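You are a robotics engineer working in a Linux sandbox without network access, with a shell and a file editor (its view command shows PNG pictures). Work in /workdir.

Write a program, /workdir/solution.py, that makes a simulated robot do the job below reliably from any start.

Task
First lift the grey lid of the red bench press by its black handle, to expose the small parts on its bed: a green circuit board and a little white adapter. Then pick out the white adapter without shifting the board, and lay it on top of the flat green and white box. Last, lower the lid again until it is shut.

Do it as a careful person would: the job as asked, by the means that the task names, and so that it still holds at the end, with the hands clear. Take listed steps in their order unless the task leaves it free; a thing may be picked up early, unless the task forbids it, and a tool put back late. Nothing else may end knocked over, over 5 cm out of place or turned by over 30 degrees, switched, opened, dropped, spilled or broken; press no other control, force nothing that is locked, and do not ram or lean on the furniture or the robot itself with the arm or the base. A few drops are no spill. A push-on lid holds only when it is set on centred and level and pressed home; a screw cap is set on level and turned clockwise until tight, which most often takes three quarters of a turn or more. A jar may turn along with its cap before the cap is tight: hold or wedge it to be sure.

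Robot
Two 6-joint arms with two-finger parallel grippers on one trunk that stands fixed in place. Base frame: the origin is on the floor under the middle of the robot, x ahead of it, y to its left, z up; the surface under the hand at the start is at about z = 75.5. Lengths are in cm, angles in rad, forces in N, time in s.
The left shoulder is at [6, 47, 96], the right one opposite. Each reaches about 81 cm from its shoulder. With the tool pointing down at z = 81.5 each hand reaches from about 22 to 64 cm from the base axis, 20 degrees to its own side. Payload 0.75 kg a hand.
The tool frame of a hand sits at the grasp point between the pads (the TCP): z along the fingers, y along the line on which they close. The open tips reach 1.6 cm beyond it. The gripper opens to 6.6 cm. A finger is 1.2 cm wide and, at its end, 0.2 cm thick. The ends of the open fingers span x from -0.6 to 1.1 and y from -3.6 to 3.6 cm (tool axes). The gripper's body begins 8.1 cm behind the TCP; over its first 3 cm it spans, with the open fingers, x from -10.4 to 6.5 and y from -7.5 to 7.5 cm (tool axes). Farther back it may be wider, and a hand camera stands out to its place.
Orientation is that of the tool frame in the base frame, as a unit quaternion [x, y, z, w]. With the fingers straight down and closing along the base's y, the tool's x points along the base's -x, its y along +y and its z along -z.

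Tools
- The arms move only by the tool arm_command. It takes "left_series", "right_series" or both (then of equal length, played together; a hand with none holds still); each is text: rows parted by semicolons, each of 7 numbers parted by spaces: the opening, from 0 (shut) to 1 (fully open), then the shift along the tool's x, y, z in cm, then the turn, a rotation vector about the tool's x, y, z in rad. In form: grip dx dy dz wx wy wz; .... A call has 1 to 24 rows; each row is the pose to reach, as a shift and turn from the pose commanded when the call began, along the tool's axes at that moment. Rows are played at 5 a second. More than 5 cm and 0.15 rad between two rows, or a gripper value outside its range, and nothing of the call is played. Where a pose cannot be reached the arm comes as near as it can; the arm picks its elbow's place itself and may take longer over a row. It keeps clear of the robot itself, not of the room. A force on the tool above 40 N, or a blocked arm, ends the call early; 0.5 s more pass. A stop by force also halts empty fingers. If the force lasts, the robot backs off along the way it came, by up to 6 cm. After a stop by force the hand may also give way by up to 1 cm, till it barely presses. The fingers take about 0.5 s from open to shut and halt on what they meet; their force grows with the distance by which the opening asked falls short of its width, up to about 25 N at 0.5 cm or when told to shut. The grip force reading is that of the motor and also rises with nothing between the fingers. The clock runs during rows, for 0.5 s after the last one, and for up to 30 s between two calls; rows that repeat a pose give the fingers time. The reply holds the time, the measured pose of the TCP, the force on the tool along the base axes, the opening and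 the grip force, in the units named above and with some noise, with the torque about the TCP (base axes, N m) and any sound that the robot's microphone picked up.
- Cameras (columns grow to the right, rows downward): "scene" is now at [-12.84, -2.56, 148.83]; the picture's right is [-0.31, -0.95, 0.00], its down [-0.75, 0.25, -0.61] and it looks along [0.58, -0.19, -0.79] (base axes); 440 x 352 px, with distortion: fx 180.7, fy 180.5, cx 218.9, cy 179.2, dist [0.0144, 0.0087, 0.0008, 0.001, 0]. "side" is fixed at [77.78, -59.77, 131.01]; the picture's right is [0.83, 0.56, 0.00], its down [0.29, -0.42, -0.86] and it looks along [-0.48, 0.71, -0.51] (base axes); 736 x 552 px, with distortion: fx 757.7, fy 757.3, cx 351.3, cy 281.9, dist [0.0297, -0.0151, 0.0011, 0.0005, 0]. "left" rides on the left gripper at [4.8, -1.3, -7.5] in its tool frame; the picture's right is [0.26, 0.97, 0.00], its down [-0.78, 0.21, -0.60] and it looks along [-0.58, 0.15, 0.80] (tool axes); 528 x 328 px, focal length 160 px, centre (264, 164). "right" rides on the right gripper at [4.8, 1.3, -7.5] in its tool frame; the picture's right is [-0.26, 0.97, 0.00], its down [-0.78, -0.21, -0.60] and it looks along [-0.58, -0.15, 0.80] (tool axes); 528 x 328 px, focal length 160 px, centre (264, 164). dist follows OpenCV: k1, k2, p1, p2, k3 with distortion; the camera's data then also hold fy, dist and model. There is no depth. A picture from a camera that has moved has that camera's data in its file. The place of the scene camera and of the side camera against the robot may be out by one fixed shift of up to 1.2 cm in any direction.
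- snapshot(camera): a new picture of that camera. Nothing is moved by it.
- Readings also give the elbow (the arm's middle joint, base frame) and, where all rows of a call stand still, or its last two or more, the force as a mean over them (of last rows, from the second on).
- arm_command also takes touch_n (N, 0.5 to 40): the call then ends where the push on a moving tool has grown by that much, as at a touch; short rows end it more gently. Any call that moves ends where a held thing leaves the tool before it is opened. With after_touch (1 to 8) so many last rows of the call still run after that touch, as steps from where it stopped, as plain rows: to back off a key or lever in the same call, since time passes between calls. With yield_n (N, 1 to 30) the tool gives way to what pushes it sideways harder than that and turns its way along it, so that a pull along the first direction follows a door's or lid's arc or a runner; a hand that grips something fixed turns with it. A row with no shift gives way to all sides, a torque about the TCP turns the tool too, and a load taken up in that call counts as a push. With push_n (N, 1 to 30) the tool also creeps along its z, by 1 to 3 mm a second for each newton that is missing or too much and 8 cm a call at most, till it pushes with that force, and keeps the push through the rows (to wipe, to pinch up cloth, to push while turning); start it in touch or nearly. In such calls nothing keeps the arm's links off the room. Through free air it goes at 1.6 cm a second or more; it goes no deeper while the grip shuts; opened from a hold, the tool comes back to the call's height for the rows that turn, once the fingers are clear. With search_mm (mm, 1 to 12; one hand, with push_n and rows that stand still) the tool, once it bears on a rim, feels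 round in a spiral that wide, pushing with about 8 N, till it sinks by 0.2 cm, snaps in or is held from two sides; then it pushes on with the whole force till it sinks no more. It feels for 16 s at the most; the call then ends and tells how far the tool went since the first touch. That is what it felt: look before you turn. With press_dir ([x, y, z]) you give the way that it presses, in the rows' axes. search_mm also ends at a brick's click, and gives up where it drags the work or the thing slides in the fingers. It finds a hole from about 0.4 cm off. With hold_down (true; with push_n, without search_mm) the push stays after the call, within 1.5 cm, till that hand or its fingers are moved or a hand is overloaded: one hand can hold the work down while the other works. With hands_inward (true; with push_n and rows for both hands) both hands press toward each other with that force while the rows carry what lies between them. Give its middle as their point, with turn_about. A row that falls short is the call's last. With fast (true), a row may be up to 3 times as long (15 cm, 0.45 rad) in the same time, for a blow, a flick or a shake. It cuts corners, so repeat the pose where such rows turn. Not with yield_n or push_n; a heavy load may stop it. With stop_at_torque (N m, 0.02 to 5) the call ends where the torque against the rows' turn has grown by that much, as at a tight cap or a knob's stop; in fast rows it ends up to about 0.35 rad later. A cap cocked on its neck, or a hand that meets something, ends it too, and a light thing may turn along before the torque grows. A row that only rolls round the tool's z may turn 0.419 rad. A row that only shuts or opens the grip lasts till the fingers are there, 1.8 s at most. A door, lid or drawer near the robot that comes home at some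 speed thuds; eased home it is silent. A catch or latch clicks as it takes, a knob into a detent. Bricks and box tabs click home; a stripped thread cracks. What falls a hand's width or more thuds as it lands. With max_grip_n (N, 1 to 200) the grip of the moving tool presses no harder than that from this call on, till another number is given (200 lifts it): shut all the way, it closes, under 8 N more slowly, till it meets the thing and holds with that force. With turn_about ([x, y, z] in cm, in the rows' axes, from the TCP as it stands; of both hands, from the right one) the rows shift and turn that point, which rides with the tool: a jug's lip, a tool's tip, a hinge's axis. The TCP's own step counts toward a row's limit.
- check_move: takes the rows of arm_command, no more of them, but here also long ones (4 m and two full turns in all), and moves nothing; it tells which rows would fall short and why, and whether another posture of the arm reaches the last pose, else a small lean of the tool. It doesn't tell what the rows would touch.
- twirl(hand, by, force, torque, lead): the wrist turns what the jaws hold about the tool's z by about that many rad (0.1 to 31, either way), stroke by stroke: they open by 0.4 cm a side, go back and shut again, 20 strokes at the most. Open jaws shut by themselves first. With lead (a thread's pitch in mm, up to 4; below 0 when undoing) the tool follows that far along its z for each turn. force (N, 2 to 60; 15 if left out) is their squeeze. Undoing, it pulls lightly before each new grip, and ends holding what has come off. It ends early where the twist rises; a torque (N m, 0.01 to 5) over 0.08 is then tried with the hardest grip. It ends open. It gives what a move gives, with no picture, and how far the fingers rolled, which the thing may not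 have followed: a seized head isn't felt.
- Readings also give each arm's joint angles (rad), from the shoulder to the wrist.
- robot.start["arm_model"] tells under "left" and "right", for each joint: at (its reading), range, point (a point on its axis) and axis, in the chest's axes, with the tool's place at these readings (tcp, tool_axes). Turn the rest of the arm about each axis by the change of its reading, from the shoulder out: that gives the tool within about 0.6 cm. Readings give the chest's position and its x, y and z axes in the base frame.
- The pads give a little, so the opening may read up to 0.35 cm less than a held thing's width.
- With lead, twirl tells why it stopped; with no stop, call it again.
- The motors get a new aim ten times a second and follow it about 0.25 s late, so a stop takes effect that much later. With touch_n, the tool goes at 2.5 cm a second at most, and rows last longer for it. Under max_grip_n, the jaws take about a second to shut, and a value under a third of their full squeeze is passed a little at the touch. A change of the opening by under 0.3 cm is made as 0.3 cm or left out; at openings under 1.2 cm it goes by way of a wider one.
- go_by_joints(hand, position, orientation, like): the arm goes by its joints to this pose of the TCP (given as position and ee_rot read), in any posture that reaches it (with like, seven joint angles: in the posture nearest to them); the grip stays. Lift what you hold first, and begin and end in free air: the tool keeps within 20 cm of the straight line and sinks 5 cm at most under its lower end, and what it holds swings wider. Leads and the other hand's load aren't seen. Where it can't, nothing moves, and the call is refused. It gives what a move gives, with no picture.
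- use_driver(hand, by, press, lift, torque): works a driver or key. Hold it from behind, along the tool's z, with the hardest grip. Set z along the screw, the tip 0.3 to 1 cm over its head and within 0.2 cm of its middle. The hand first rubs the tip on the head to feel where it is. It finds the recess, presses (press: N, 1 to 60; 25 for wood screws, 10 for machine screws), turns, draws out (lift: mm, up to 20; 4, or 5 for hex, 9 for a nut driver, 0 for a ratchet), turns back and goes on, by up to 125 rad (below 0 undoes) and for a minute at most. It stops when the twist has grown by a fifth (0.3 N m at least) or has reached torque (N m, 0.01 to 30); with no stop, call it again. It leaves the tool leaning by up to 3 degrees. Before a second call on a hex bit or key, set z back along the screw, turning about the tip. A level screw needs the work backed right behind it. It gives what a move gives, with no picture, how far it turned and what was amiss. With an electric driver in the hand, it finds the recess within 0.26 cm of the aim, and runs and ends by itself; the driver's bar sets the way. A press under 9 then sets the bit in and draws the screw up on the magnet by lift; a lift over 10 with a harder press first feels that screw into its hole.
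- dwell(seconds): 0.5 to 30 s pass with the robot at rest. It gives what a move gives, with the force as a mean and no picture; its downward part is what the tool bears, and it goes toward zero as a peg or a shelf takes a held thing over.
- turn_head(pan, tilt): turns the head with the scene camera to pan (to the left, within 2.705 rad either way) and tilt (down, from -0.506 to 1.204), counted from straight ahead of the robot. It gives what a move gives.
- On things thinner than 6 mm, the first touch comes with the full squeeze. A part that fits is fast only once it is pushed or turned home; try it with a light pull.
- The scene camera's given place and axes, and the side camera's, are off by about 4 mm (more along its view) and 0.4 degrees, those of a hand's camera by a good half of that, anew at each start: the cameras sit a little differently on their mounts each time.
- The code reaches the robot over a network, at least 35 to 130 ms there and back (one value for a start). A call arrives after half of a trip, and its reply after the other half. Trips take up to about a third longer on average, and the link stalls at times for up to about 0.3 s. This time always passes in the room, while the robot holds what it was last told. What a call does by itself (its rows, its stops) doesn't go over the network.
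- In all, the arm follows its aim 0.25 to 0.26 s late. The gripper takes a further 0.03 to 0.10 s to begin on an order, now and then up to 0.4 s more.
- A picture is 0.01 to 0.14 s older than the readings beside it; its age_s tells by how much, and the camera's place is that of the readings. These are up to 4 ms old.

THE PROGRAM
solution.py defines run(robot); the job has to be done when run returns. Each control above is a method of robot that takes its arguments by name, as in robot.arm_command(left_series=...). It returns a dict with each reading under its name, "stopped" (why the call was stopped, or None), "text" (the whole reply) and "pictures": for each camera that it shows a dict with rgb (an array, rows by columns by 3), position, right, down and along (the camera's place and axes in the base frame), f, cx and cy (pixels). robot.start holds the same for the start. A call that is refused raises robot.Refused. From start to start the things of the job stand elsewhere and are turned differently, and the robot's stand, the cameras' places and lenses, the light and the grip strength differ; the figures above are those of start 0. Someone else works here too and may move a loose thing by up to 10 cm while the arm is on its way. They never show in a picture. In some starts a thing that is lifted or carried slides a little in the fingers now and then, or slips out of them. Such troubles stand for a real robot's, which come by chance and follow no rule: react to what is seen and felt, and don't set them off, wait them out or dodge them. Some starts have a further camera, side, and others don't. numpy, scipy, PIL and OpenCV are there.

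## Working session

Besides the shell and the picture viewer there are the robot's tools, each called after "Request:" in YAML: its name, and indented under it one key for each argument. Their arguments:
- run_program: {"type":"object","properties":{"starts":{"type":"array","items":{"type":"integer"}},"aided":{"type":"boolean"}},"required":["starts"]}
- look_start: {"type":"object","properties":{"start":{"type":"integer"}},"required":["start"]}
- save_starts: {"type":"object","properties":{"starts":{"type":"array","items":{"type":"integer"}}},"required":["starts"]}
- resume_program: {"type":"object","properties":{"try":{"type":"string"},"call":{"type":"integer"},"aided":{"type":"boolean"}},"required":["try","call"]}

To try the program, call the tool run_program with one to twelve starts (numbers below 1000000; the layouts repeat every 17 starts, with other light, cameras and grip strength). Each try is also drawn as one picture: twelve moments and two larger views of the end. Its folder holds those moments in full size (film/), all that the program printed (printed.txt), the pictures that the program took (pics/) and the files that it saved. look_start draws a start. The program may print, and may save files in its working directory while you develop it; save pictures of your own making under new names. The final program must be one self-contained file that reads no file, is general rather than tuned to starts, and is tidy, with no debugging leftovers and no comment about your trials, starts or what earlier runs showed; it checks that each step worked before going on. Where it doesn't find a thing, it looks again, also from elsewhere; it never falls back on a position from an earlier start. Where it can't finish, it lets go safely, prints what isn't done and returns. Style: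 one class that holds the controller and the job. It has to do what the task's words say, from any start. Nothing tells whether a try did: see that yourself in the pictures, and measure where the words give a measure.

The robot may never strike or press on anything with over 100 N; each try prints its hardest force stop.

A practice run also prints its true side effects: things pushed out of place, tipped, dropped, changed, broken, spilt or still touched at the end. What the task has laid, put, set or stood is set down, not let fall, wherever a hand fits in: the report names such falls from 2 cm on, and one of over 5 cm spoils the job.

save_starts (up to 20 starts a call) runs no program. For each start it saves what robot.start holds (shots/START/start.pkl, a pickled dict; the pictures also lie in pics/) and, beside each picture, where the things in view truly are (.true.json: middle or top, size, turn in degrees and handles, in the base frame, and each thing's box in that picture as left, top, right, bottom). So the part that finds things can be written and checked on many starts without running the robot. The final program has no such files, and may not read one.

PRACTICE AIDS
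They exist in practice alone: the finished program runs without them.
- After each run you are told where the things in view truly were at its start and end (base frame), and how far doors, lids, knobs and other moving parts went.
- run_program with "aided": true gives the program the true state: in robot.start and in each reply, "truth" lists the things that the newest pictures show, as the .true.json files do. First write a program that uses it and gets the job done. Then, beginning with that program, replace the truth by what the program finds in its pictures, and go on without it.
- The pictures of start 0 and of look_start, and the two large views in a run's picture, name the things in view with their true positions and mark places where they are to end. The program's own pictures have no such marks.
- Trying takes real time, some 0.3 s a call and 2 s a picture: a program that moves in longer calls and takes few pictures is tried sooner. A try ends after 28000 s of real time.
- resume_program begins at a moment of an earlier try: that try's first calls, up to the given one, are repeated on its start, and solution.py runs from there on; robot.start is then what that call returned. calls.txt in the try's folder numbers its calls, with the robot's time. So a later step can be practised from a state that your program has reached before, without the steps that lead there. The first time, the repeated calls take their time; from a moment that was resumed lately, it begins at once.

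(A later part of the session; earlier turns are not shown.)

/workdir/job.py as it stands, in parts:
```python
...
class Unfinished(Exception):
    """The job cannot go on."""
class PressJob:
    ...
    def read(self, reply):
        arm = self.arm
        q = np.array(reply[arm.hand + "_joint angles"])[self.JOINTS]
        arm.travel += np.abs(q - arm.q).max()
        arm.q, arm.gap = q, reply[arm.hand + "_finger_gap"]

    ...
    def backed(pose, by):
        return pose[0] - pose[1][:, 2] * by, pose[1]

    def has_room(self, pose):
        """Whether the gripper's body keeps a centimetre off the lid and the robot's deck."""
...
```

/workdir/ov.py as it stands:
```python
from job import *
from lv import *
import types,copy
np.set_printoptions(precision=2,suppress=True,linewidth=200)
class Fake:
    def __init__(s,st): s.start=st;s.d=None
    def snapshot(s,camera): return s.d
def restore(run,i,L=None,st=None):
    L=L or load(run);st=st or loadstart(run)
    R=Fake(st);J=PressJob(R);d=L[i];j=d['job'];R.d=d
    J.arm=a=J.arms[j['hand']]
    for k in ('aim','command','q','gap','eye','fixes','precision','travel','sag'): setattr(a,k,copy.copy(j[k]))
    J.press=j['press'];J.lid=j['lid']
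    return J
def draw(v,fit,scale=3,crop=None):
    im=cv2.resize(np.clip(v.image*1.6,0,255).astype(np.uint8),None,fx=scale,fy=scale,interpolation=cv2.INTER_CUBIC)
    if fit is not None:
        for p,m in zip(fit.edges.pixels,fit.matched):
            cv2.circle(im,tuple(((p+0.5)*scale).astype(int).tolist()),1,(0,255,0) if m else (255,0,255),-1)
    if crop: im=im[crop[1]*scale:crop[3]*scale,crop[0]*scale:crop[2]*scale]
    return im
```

```bash
cd /workdir && sed -n 800,1180p job.py
```

```text
    def raised(pose, by):
        return pose[0] + Z * by, pose[1]

    @staticmethod
    def backed(pose, by):
        return pose[0] - pose[1][:, 2] * by, pose[1]

    def has_room(self, pose):
        """Whether the gripper's body keeps a centimetre off the lid and the robot's deck."""
        low, high = self.BODY + [[-1], [1]]
        lid = np.array([(x, y, z) for x, z in ((-3, -1), (-6, -1), (-9.5, -0.5), (-8.7, 4.2)) for y in range(-9, 10)])
        position, axes = chain(inverse(self.press), pose)
        local = (lid @ turn(Y * self.lid).T - position) @ axes
        corners = np.array([(x, y, high[2]) for x in (low[0], high[0]) for y in (low[1], high[1])]) @ pose[1].T + pose[0]
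        return not (((local > low) & (local < high)).all(1).any()
                    or ((corners[:, 0] < self.DECK_X) & (corners[:, 2] < self.DECK_Z)).any())

    def bearing(self, point):
        """The direction in which a point lies from the shoulder."""
        x, y, _ = point - self.arm.points[self.SHOULDER]
        return np.arctan2(y, x)

    # ---------------------------------------------------------------- the job: finding the press

    def park(self):
        self.travel(self.tool_pose(np.array([30, -42 * self.arm.side, 106]), -Z, Y, np.zeros(3)))

    def get_ready(self):
        """Take the arm on whose side the press stands, park the other, and calibrate the hand's camera."""
        found = self.press_candidates(self.make_view(self.robot.start["pictures"]["scene"]))
        worker = "left" if found and found[0][0][1] > 0 else "right"
        for hand in sorted(self.arms, key=lambda name: name == worker):
            self.arm = self.arms[hand]
            if hand != worker or not found:
                self.park()
        if found:
            self.press = found[0]
            self.travel(self.lookout(25 * DEG))
        self.calibrate_eye(self.hand_view())
        self.survey(self.SHUT)

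    def survey(self, *lids):
        """Look at the whole press from above and return that view. Search anew if it is not where it was."""
        arm = self.arm
        for place in self.places_of_press():
            if place is not self.press:
                self.press, arm.fixes = place, []
            for lean in np.array([35, 20]) * DEG:
                if self.ease([self.lookout(lean)]) > -0.3:
                    self.travel(self.lookout(lean))
                    view = self.hand_view()
                    if self.see_press(view, *lids):
                        return view
        raise Unfinished("the press is not to be seen")

    def places_of_press(self):
        if self.press is not None:
            yield self.press
            yield self.press[0].copy(), self.press[1]
        self.park()
        for pan in (-0.3 * self.arm.side, 0.3 * self.arm.side):
            self.robot.turn_head(pan=pan, tilt=0.9)
            yield from self.press_candidates(self.scene_view())[:2]

    # ---------------------------------------------------------------- the job: the lid

    def reach_in(self, pose, opening):
        """Bring the open fingers to a pose on the press, looking on the way. True if they got there."""
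        self.arm.opening = opening
        self.travel(self.backed(pose, 8))
        if not self.look():
            return False
        self.travel(self.backed(pose, 2.6))
        self.settle(self.backed(pose, 2.6))
        if not self.look():
            self.travel(self.backed(pose, 8))
            return False
        self.settle(self.backed(pose, 2.6), 0.12)
        self.move(pose, pace=1.0)
        self.settle(pose)
        return True

    def holds(self, width, within=0.35):
        return self.arm.opening == 0 and abs(self.arm.gap - width) < within

    def withdraw(self):
        """Lift the open fingers off what they touch, then draw them back along their length."""
        self.raise_shoulder(0.025, 0.3)
        for pace in (1.0, 4.0):
            pose = self.backed(self.true_pose(), 4)
            if self.joints_for(pose) is None:
                self.raise_shoulder(0.06, pace)
            else:
                self.travel(pose, pace=pace)

    def let_go(self, opening):
        self.set_fingers(opening)
        self.withdraw()

    def open_lid(self):
        for _ in range(4):
            if self.lid < 1:
                self.lift_handle()
            else:
                self.swing_by_strip(self.OPEN - 3 * DEG)
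            self.survey(self.OPEN, self.UPRIGHT, self.SHUT)
            if self.lid > self.OPEN - 10 * DEG:
                return
        raise Unfinished("the lid does not stay open")

    def lift_handle(self):
        """Lift the lid by its handle till it stands upright or leans back, from where it sinks onto its stop.

        The hand leans forwards as far as reach demands. The more it leans, the shallower it must hold
        the bar at the top, or the near finger would wedge against the lid's edge. The bar rolls between
        the pads on the way, which lets the depth of the grip change little by little.
        """
        def grip(option, lid, deeper=0.0):
            last = np.clip((118 * DEG - sum(option)) * 7.4 - 0.2, 0, 0.7)
            return np.interp(lid, (0, 75 * DEG), (min(last + 0.55, 0.75), last)) + deeper

        def pose(option, lid, deeper=0.0):
            return self.handle_pose(lid, option[1], grip(option, lid, deeper))

        options = np.array([(93, lean) for lean in range(8, 25, 2)] + [(91, 26), (90, 27)]) * DEG
        option = self.choose(options, lambda o: [pose(o, 0), pose(o, o[0])])
        if not self.reach_in(pose(option, 0), 3.0):
            return
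        self.set_fingers(0, max_grip_n=6)
        top, deeper = option[0], 0.0
        for stage in range(1, 9):
            if not self.holds(2 * self.BAR_RADIUS):
                return self.let_go(3.0)
            aim = stage * 10 * DEG
            self.move(pose(option, aim, deeper), pace=0.8)
            if stage in (4, 6, 8):
                self.look(self.bar_in_hand()[0])
            lacking = grip(option, aim) - self.bar_in_hand()[1]
            deeper = np.clip(deeper + 0.6 * (lacking if stage < 7 else max(lacking, 0)), -0.5, 0.6)
            self.note_stage(aim, deeper)  # dev
        for _ in range(3):
            lacking = top - self.bar_in_hand()[0]
            if lacking < 1.2 * DEG or aim > top + 4 * DEG or not self.holds(2 * self.BAR_RADIUS):
                break
            last, aim = aim, min(aim + lacking, top + 5 * DEG)
            self.move(*[pose(option, lid, deeper) for lid in self.arc(last, aim)], pace=0.5, hold=1)
            self.look(self.bar_in_hand()[0])
        if self.bar_in_hand()[0] < 86 * DEG and self.holds(2 * self.BAR_RADIUS):
            self.move(*[pose(option, lid) for lid in self.arc(aim, 0)], pace=0.5)
            return self.let_go(3.0)
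        self.let_go(1.5)

    def note_stage(self, *a): pass  # dev
    def swing_by_strip(self, goal):
        """Swing the raised lid to an angle. Behind it the handle is out of reach, so hold its outer strip."""
        start = self.lid
        lean = self.choose(np.arange(20, 46, 5) * DEG,
                           lambda l: [self.strip_pose(lid, l) for lid in np.linspace(start, goal, 3)], 0.15)
        if not self.reach_in(self.strip_pose(start, lean), 3.3):
            return
        self.set_fingers(0, max_grip_n=200)
        stages = [(goal, 0.5)] if goal > start else [(60 * DEG, 1.2), (30 * DEG, 1.0), (13 * DEG, 0.5), (goal, 0.12)]
        for end, pace in stages:
            if not self.holds(self.STRIP_WIDTH):
                break
            self.move(*[self.strip_pose(lid, lean) for lid in self.arc(start, end)], pace=pace)
            if 20 * DEG < end < start:
                self.look(end, spread=0.06)
            start = end
        self.let_go(3.2)

    def shut_lid(self):
        for _ in range(4):
            self.survey(self.OPEN, self.UPRIGHT, self.SHUT)
            if self.lid < 1.5 * DEG:
                return
            self.swing_by_strip(-4 * DEG)
        raise Unfinished("the lid does not shut")

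    # ---------------------------------------------------------------- the job: the adapter

    def holds_adapter(self):
        return self.holds(self.pinch.width, 0.6)

    def overlook(self, point, twist=0.0):
        """Look for the adapter round a point on the desk, if the hand can get over it. True if seen."""
        for more in (0, -0.4, 0.4):
            for lean in np.array([20, 10, 35, 0, 50]) * DEG:
                axes = turn(Z * (self.bearing(point) + twist + more)) @ turn(-Y * lean)
                pose = self.tool_pose(point, axes @ -Z, axes @ Y, np.array([2.3, 0, 14]))
                if self.has_room(pose) and self.ease([pose]) > -0.1:
                    self.travel(pose)
                    view = self.hand_view()
                    self.see_box(view, point, 20)
                    return self.see_adapter(view, point, 12)
        return False

    def find_adapter(self):
        """Look for the adapter where it was last, then on the bed, then over the desk. True if seen."""
        if self.adapter and self.adapter.on != "bed":
            if any(self.overlook(self.adapter.foot, twist) for twist in (0, -0.8, 0.8)):
                return True
        view = self.survey(self.lid)
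        self.see_board(view)
        if self.see_adapter(view, self.bed_middle(), 12):
            return True
        for depth, aside in ((-14, 0), (-23, 0), (-32, 0), (-27, -16), (-17, -16), (-17, 16), (-27, 16)):
            point = self.press[0] + self.press[1] @ (depth, aside, self.DESK_Z)
            if self.overlook(np.r_[max(point[0], self.DECK_X + 7), point[1:]]):
                return True
        return False

    def place_pinch(self, pinch):
        """The pose of a pinch, shifted so that no finger comes down on the board, and the room beside the adapter."""
        heading = pinch.heading + wrap(self.adapter.yaw + pinch.angle - pinch.heading, np.pi)
        along, across, _ = turn(Z * heading).T
        steps, rooms = np.arange(0, 1.7, 0.05), []
        for side in (1, -1):
            lane = (self.adapter.foot + side * (pinch.span / 2 + steps[:, None, None]) * across
                    + np.linspace(-1, 1, 5)[:, None] * along)
            rooms.append(steps[self.over(lane, self.board, self.BOARD, 0).any(1)].min(initial=1.7))
        play = np.clip((np.array(rooms) - 0.25) / 2, 0.15, self.FINGER_PLAY)
        return self.pinch_pose(self.adapter.foot + across * (play[0] - play[1]), heading, pinch.lean), min(rooms)

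    def choose_pinch(self):
        """Across the adapter if possible, else end to end; squarely if possible, else a little askew."""
        pinches = []
        for quarter, twist, lean in product(range(4), (0, 10, -10, 20, -20), range(-30, 51, 5)):
            angle, (width, span) = (90 * quarter + twist) * DEG, self.PINCH_SIZES[quarter % 2]
            pinch = SimpleNamespace(angle=angle, heading=self.adapter.yaw + angle, lean=lean * DEG, width=width, span=span)
            pinch.pose, room = self.place_pinch(pinch)
            aside = abs(wrap(pinch.heading - self.bearing(self.adapter.foot), 2 * np.pi))
            pinch.cost = abs(lean - 22) / 10 + abs(twist) / 6 + 3 * (quarter % 2) + aside + 10 * max(0.8 - room, 0)
            pinches.append(pinch)
        pinches = (pinch for pinch in sorted(pinches, key=lambda p: p.cost) if self.has_room(pinch.pose))
        return self.choose(pinches, lambda p: [p.pose, self.backed(p.pose, 8)], 0.1)

    def approach_adapter(self):
        """Bring the open fingers just over the adapter, following it by sight. Returns the pinch's pose, or None."""
        pinch = self.pinch = self.choose_pinch()
        self.arm.opening, pose = pinch.span + 2 * self.FINGER_PLAY, pinch.pose
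        for back in (8, 2.2, 2.2, 2.2):
            self.travel(self.backed(pose, back))
            if back < 3:
                self.settle(self.backed(pose, back))
            view, last = self.hand_view(), pose
            if self.adapter.on == "bed":
                self.see_press(view, self.lid)
            if not self.see_adapter(view, self.adapter.foot, 4):
                return None
            pose = self.place_pinch(pinch)[0]
            if np.linalg.norm(offset(pose, pinch.pose) * [1, 1, 1, 6, 6, 6]) > 3 or self.ease([pose]) < -0.4:
                return None
            if back < 3 and np.linalg.norm(pose[0] - last[0]) < 0.4:
                break
        self.settle(self.backed(pose, 2.2), 0.12)
        self.move(self.raised(pose, 0.9), pace=1.0)
        self.settle(self.raised(pose, 0.9))
        return pose

    def pick_adapter(self):
        """Pinch the adapter with the fingertips resting beside it, and raise it a little. True if it is held."""
        pose = self.approach_adapter()
        if pose is not None and self.lower_to_touch(pose):
            self.set_fingers(0, max_grip_n=15)
        if self.holds_adapter():
            lifted = self.raised(self.true_pose(), self.CARRY_HEIGHT - self.adapter.foot[2])
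            self.travel(lifted, pace=0.8)
            self.settle(lifted, 0.5, tries=2)
        if not self.holds_adapter():
            self.let_go(self.pinch.span + self.FINGER_PLAY)
        return self.holds_adapter()

    def lower_to_touch(self, pose):
        """Lower the hand until it stays behind its aim. True if it then rests at about this pose."""
        heights = [self.true_pose()[0][2] - pose[0][2]]
        for aim in np.arange(heights[0] - 0.3, -3.2, -0.3):
            self.move(self.raised(pose, aim), pace=0.4, hold=1)
            heights.append(self.true_pose()[0][2] - pose[0][2])
            self.last_heights = heights  # dev
            if (heights[-1] < min(1.2, heights[0] - 0.2) and heights[-1] > aim + 0.4
                    and len(heights) > 3 and heights[-1] > heights[-3] - 0.15):
                break
        return abs(heights[-1]) < 1.2

    def find_box(self):
        """Find the box with the head's camera, turning the head if need be. True if seen."""
        for pan in (None, -0.4, 0.4, 0):
            if pan is not None:
                self.robot.turn_head(pan=pan, tilt=1.0)
            if self.see_box(self.scene_view(), np.array([35, 0]), 48):
                return True
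        return False

    def way_to(self, goal, count):
        """Poses on a straight line from the present one to a goal; the hand turns mostly late."""
        start = self.true_pose()
        way = offset(goal, start)
        return [shifted(start, way * np.repeat([share, share ** 2], 3)) for share in np.arange(1, count + 1) / count]

    def laying_pose(self):
        """A pose within reach that lays the adapter about level on the middle of the box."""
        middle, lean = self.box[0], self.pinch.lean
        heading = self.bearing(middle) + np.pi * (lean < 0)
        changes = sorted(product(range(-180, 180, 20), range(-25, 26, 5)), key=lambda c: abs(c[0]) + 4 * abs(c[1]))
        poses = (self.pinch_pose(middle, heading + twist * DEG, lean + more * DEG) for twist, more in changes)
        return self.choose(filter(self.has_room, poses), lambda p: self.way_to(p, 3)[1:] + [self.backed(p, 4)], 0.1)

    def glide(self, goal):
        """Move level in short stretches, low enough for a slip to do no harm. True if the adapter is still held."""
        count = int(np.linalg.norm(goal[0] - self.true_pose()[0]) / 8) + 1
        way = self.way_to(goal, 4 * count)
        for first in range(0, len(way), 4):
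            self.travel(*way[first:first + 4], pace=1.6)
            if not self.holds_adapter():
                position, axes = self.true_pose()
                self.adapter.foot = np.r_[(position + axes @ self.TIP)[:2], self.DESK]
                self.adapter.on = "box" if self.over_box(self.adapter.foot, -1.5) else "desk"
                return False
            self.settle(way[first + 3], 0.6, tries=1)
        return True

    def carry_to_box(self):
        """Carry the adapter until the box is seen under it. Returns the pose that lays it down, or None if it slipped."""
        start = self.true_pose()
        for _ in range(4):
            if not self.find_box():
                break
            for _ in range(3):
                middle, pose = self.box[0], self.laying_pose()
                if not self.glide(self.raised(pose, self.CARRY_HEIGHT - middle[2])):
                    return None
                if not self.see_box(self.hand_view(), middle, 18):
                    break
                if np.linalg.norm(self.box[0] - middle) < 2:
                    pose = pose[0] + self.spot_on_box() - middle, pose[1]
                    return pose if self.glide(self.raised(pose, self.CARRY_HEIGHT - middle[2])) else None
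            if not self.glide(start):
                return None
        self.lower_to_touch(self.raised(start, self.adapter.foot[2] - self.CARRY_HEIGHT))
        raise Unfinished("the box is not to be seen")

    def spot_on_box(self):
        """A place near the box's middle, but clear of its white end, where the adapter would not show."""
        return self.box[0] - 1.2 * self.box[1][:, 0]

    def lay_adapter(self):
        pose = self.carry_to_box()
        if pose is not None:
            self.adapter.foot, self.adapter.on = self.spot_on_box(), "box" if self.lower_to_touch(pose) else "desk"
        self.let_go(self.pinch.width + 2 * self.FINGER_PLAY)

    def move_adapter(self):
        """Glare or print can hide the adapter on the box: let go there and seen nowhere else, it counts as laid."""
        for _ in range(8):
            seen = self.find_adapter()
            if self.adapter and self.adapter.on == "box" and self.over_box(self.adapter.foot, -1):
                return
            if seen and self.pick_adapter():
                self.lay_adapter()
        raise Unfinished("the adapter does not get onto the box" if seen else "the adapter is not to be seen")

    def run(self):
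        steps = [("find the press", self.get_ready), ("lift the lid", self.open_lid),
                 ("lay the adapter on the box", self.move_adapter), ("shut the lid", self.shut_lid)]
        for done, (_, step) in enumerate(steps):
            try:
                step()
            except (Unfinished, self.robot.Refused) as reason:
                print(f"Stopped, as {reason}. Not done: " + ", ".join(name for name, _ in steps[done:]) + ".")
                self.let_go(3.0)
                return
        print("Done: the adapter lies on the box and the lid is shut.")


def run(robot):
    PressJob(robot).run()
```

```bash
cd /workdir && cp job.py job_v4a.py && python - <<'E'
s=open('job.py').read()
old=s[s.index("            pinch.cost = abs(lean - 22)"):s.index("    def approach_adapter")]
new='''            pinch.cost = abs(lean - 22) / 10 + abs(twist) / 6 + 3 * (quarter % 2) + aside + 20 * max(0.8 - room, 0)
            pinches.append(pinch)
        best = None
        for pinch in sorted(pinches, key=lambda p: p.cost):
            if best and pinch.cost > best.cost:
                break
            ease = self.ease([pinch.pose, self.backed(pinch.pose, 8)]) if self.has_room(pinch.pose) else -np.inf
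            pinch.cost += 25 * max(0.1 - ease, 0)
            if ease > -0.3 and (best is None or pinch.cost < best.cost):
                best = pinch
        if best is None:
            raise Unfinished("the adapter lies out of reach")
        return best

'''
s=s.replace(old,new)
open('job.py','w').write(s)
E
cat tp.py; python tp.py 2>&1 | tail -60; cat sol_trace.py; cat dev.py
```

```text
from ov import *
import time
for r,i in (('015_start9',37),('015_start38',41),('015_start12',35)):
    J=restore(r,i);v=J.hand_view();J.lid=J.OPEN;J.see_press(v,J.OPEN);J.see_board(v);print(r)
    for x,y in ((-5.6,4),(-5.3,0.1),(-5.3,0.6),(-2.2,4),(-8.5,8),(-8.6,-4),(-2.2,8)):
        o=[]
        for yaw in (0,30,60,90,120,150):
            J.adapter=types.SimpleNamespace(foot=J.press[0]+J.press[1]@(x,y,J.BED_Z),yaw=yaw*DEG,on='bed');t=time.time()
            try: p=J.choose_pinch();o.append('%4.0f/%3.0f/%3.0f r%.1f e%.1f'%(wrap(p.heading/DEG,360),wrap(p.angle/DEG,180),p.lean/DEG,J.place_pinch(p)[1],J.ease([p.pose])))
            except Unfinished: o.append('none')
        print((x,y),' | '.join(o),'%.1fs'%(time.time()-t))
015_start9
(-5.6, 4)    0/  0/ 30 r1.7 e0.1 |   30/  0/ 20 r1.7 e0.2 |   60/  0/ 25 r1.7 e0.2 |   70/-20/ 30 r1.7 e0.3 |   30/-90/ 20 r1.7 e0.2 |   60/-90/ 25 r1.7 e0.2 0.1s
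(-5.3, 0.1)    0/  0/ 20 r0.5 e0.2 |   10/-20/ 20 r0.4 e0.2 |   60/  0/ 25 r0.0 e0.3 |    0/-90/ 20 r0.0 e0.2 |   30/-90/ 20 r0.0 e0.3 |  -10/ 20/ 20 r0.4 e0.1 0.1s
(-5.3, 0.6)    0/  0/ 20 r1.0 e0.2 |   30/  0/ 20 r0.7 e0.3 |   60/  0/ 25 r0.8 e0.3 |   70/-20/ 30 r1.2 e0.3 |   30/-90/ 20 r0.0 e0.3 |  -10/ 20/ 25 r0.9 e0.1 0.1s
(-2.2, 4)   10/ 10/ 30 r1.7 e0.1 |   30/  0/ 30 r1.7 e0.2 |   40/-20/ 40 r1.7 e0.0 |   10/-80/ 30 r1.7 e0.1 |   30/-90/ 30 r1.7 e0.2 |  -10/ 20/ 45 r1.7 e-0.0 0.3s
(-8.5, 8)   10/ 10/ 30 r1.7 e0.1 |   30/  0/ 25 r1.7 e0.2 |   60/  0/ 20 r1.7 e0.1 |   90/  0/ 25 r1.7 e0.1 |   30/-90/ 25 r1.7 e0.2 |   60/-90/ 20 r1.7 e0.1 0.1s
(-8.6, -4)    0/  0/ 20 r1.7 e0.4 |   10/-20/ 20 r0.7 e0.4 |   80/ 20/ 20 r0.6 e0.4 |   90/  0/ 20 r0.7 e0.4 |  100/-20/ 20 r0.6 e0.4 |  -10/ 20/ 20 r0.8 e0.4 0.1s
(-2.2, 8)   20/ 20/ 40 r1.7 e0.1 |   30/  0/ 35 r1.7 e0.1 |   40/-20/ 40 r1.7 e0.1 |   20/-70/ 40 r1.7 e0.1 |   30/-90/ 35 r1.7 e0.1 |   40/ 70/ 40 r1.7 e0.1 0.4s
015_start38
(-5.6, 4)    0/  0/ 30 r1.7 e0.1 |   30/  0/ 25 r1.7 e0.1 |   60/  0/ 30 r1.7 e0.1 |    0/-90/ 30 r1.7 e0.1 |   30/-90/ 25 r1.7 e0.1 |   60/-90/ 30 r1.7 e0.1 0.1s
(-5.3, 0.1)    0/  0/ 20 r0.5 e0.1 |   10/-20/ 20 r0.4 e0.1 |   60/  0/ 25 r0.0 e0.2 |    0/-90/ 20 r0.0 e0.1 |   30/-90/ 20 r0.0 e0.2 |  -10/ 20/ 25 r0.4 e0.1 0.1s
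(-5.3, 0.6)    0/  0/ 25 r1.0 e0.2 |   20/-10/ 20 r0.8 e0.1 |   60/  0/ 30 r0.9 e0.2 |   70/-20/ 35 r1.3 e0.2 |   30/-90/ 20 r0.0 e0.2 |  -10/ 20/ 25 r0.9 e0.1 0.1s
(-2.2, 4)    0/  0/ 45 r1.7 e0.1 |   30/  0/ 35 r1.7 e0.1 |   40/-20/ 45 r1.7 e0.0 |    0/-90/ 45 r1.7 e0.1 |   30/-90/ 35 r1.7 e0.1 |  -10/ 20/ 45 r1.7 e0.0 0.3s
(-8.5, 8)    0/  0/ 30 r1.7 e0.1 |   30/  0/ 25 r1.7 e0.1 |   60/  0/ 25 r1.7 e0.1 |   80/-10/ 35 r1.7 e0.1 |   30/-90/ 25 r1.7 e0.1 |   60/-90/ 25 r1.7 e0.1 0.2s
(-8.6, -4)    0/  0/ 20 r1.7 e0.3 |   10/-20/ 20 r0.6 e0.3 |   80/ 20/ 20 r0.6 e0.3 |   90/  0/ 20 r0.7 e0.2 |  100/-20/ 20 r0.6 e0.2 |  -10/ 20/ 20 r1.0 e0.3 0.1s
(-2.2, 8)   10/ 10/ 45 r1.7 e0.1 |   30/  0/ 40 r1.7 e0.1 |   40/-20/ 45 r1.7 e0.1 |   10/-80/ 45 r1.7 e0.1 |   30/-90/ 40 r1.7 e0.1 |   40/ 70/ 45 r1.7 e0.1 0.5s
015_start12
(-5.6, 4)    0/  0/ 20 r1.7 e0.3 |   30/  0/ 20 r1.7 e0.4 |   60/  0/ 25 r1.7 e0.3 |    0/-90/ 20 r1.7 e0.3 |   30/-90/ 20 r1.7 e0.4 |  -30/  0/ 20 r1.7 e0.2 0.1s
(-5.3, 0.1)    0/  0/ 20 r0.5 e0.4 |   10/-20/ 20 r0.4 e0.4 |   60/  0/ 25 r0.0 e0.2 |    0/-90/ 20 r0.0 e0.4 |   30/-90/ 20 r0.0 e0.3 |  -10/ 20/ 20 r0.4 e0.4 0.1s
(-5.3, 0.6)    0/  0/ 20 r1.0 e0.4 |   30/  0/ 20 r0.7 e0.3 |   60/  0/ 25 r0.8 e0.2 |   70/-20/ 30 r1.2 e0.2 |  -50/ 10/ 25 r0.7 e0.2 |  -30/  0/ 20 r0.7 e0.3 0.1s
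(-2.2, 4)    0/  0/ 20 r1.7 e0.3 |   30/  0/ 30 r1.7 e0.1 |  -30/-90/ 30 r1.7 e0.1 |    0/-90/ 20 r1.7 e0.3 |   30/-90/ 30 r1.7 e0.1 |  -30/  0/ 30 r1.7 e0.1 0.1s
(-8.5, 8)    0/  0/ 20 r1.7 e0.3 |   30/  0/ 20 r1.7 e0.4 |   60/  0/ 20 r1.7 e0.4 |   90/  0/ 20 r1.7 e0.3 |   30/-90/ 20 r1.7 e0.4 |  -30/  0/ 20 r1.7 e0.2 0.1s
(-8.6, -4)    0/  0/ 20 r1.7 e0.3 |   10/-20/ 20 r0.8 e0.3 |   80/ 20/ 20 r0.6 e0.4 |   90/  0/ 20 r0.7 e0.4 |  100/-20/ 20 r0.6 e0.5 |  -10/ 20/ 20 r0.8 e0.4 0.1s
(-2.2, 8)    0/  0/ 20 r1.7 e0.1 |   30/  0/ 30 r1.7 e0.2 |  -20/-80/ 30 r1.7 e0.1 |    0/-90/ 20 r1.7 e0.1 |   30/-90/ 30 r1.7 e0.2 |  -20/ 10/ 30 r1.7 e0.1 0.1s
import sys
sys.path.insert(0,'/workdir')
from job import *
import dev
def run(robot): dev.traced(robot,PressJob)
import pickle,time,numpy as np
class Proxy:
    """records every call; dev only"""
    def __init__(s,robot): s.r=robot;s.start=robot.start;s.Refused=robot.Refused;s.log=[];s.job=None;s.truth={}; s.note(robot.start)
    def note(s,r):
        for t in r.get('truth') or []: s.truth[t['name']]=t
    def __getattr__(s,name):
        def call(**kw):
            r=getattr(s.r,name)(**kw);s.note(r)
            d={k:v for k,v in r.items() if k not in('pictures','truth')};d['call']=name;d['kw']=kw;d['tag']=getattr(s,'tag_','')if 'tag_' in s.__dict__ else ''
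            d['truth']={t['name']:t for t in r.get('truth') or [] if t['name'] in('press lid','battery box','white usb adapter','green circuit board','bonding press')}
            if r.get('pictures'): d['pictures']={c:dict(p) for c,p in r['pictures'].items()}
            J=s.job
            if J is not None:
                a=J.arm;d['job']=dict(hand=a.hand,aim=a.aim.copy(),command=a.command.copy(),q=a.q.copy(),gap=a.gap,press=J.press,lid=J.lid,eye=a.eye,fixes=list(a.fixes),precision=getattr(a,'precision',None),travel=a.travel,sag=a.sag)
            s.log.append(d);return r
        return call
    def save(s): pickle.dump(dict(start={k:v for k,v in s.start.items()},log=s.log),open('log.pkl','wb'))

import traceback
from job import chain,inverse,turn,DEG,Y
np.set_printoptions(precision=2,suppress=True,linewidth=170)
def traced(robot,cls,body=None,setup=None):
    """runs the job with a trace written to trace.txt"""
    R=Proxy(robot)
    if setup: J=setup(R)
    else: J=cls(R)
    R.job=J;out=open('trace.txt','w');stack=[]
    def last():
        return ([d for d in R.log if 't' in d and d['t'] is not None] or [{'t':0}])[-1]
    def tr(n,k='centre'): return R.truth.get(n,{}).get(k)
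    def note(name,res,args):
        a=J.arm;d=last();x=''
        if name=='see_press': x='q %s lid %.1f true %s'%(J.last_fit and round(J.last_fit.quality,2),J.lid/DEG,tr('press lid','now'))
        if name=='see_press' and stack and 'lift_handle' in stack and a.gap<1.6: b=J.bar_in_hand();x+=' hand %.1f d %.2f'%(b[0]/DEG,b[1])
        if name=='see_board': x='s %.2f %s true %s'%(J.last_score,J.board and J.board[0],tr('green circuit board'))
        if name=='see_box': x='s %.2f %s true %s'%(getattr(J,'last_score',0),J.box and J.box[0],tr('battery box'))
        if name=='see_adapter': x='s %s %s true %s %s'%(' '.join('%s%.2f'%(f.on[0],f.score) for f in J.last_found),J.adapter and (J.adapter.foot,round(J.adapter.yaw/DEG),J.adapter.on),tr('white usb adapter'),tr('white usb adapter','yaw'))
        if name=='lower_to_touch': x=np.array(getattr(J,'last_heights',[]))
        if name in('settle',): x='%.2f'%res
        if name=='choose':
            if isinstance(res,tuple) and np.ndim(res[0]): ax=res[1];x='heading %.0f lean %.0f'%(np.arctan2(-ax[0,1],ax[1,1])/DEG,-np.arcsin(ax[2,0])/DEG)
            elif hasattr(res,'cost'): x='heading %.0f angle %.0f lean %.0f cost %.1f room %.2f'%(res.heading/DEG,res.angle/DEG,res.lean/DEG,res.cost,J.place_pinch(res)[1])
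            else: x=np.round(np.array(res)/DEG)
        if name=='note_stage': b=J.bar_in_hand();x='hand %.1f d %.2f deeper %.2f gap %.2f'%(b[0]/DEG,b[1],args[1],a.gap)
        if name in('settle','travel','set_fingers','raise_shoulder'):
            p=J.true_pose();x='%s tip %s gap %.2f'%(x,p[0]+p[1]@J.TIP,a.gap)
        F=np.linalg.norm(d.get(a.hand+'_wrist_force',[0]))
        print('%3d %5.1f %-14s %-14s %s %s el %.2f F %.0f'%(len(R.log)-1,d['t'],stack[-1] if stack else '',name,res if isinstance(res,(bool,np.bool_)) else '',x,a.q[2],F),file=out)
    def wrap(name,quiet):
        f=getattr(J,name)
        def g(*a,**k):
            if quiet: stack.append(name);R.tag_=name
            try: res=f(*a,**k)
            finally:
                if quiet: stack.pop();R.tag_=stack[-1] if stack else ''
            if not quiet: note(name,res,a)
            return res
        setattr(J,name,g)
    for n in 'see_press see_board see_box see_adapter lower_to_touch settle choose travel set_fingers calibrate_eye note_stage raise_shoulder'.split(): wrap(n,False)
    for n in 'survey lift_handle swing_by_strip find_adapter pick_adapter lay_adapter let_go find_box'.split(): wrap(n,True)
    try: (body(R,J) if body else J.run())
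    except Exception: traceback.print_exc(file=sys.stdout)
    finally:
        ev=[(i,d['tag'],d.get('heard') or '',(d.get('stopped') or '')[30:52],'REACH' if 'out of reach' in d.get('text','') else '') for i,d in enumerate(R.log) if d.get('heard') or d.get('stopped') or 'out of reach' in d.get('text','')]
        print('calls',len(R.log),'t',last()['t'],' | '.join(' '.join(map(str,e)).strip() for e in ev));out.close();R.save()
import sys
```

```bash
cd /workdir && python - <<'E'
s=open('dev.py').read()
s=s.replace("if name=='choose':","if name in('choose','choose_pinch'):").replace("settle choose travel","settle choose choose_pinch travel")
open('dev.py','w').write(s)
E
cp solution.py solution_v3.py; cp sol_trace.py solution.py
```

```text
(no output)
```

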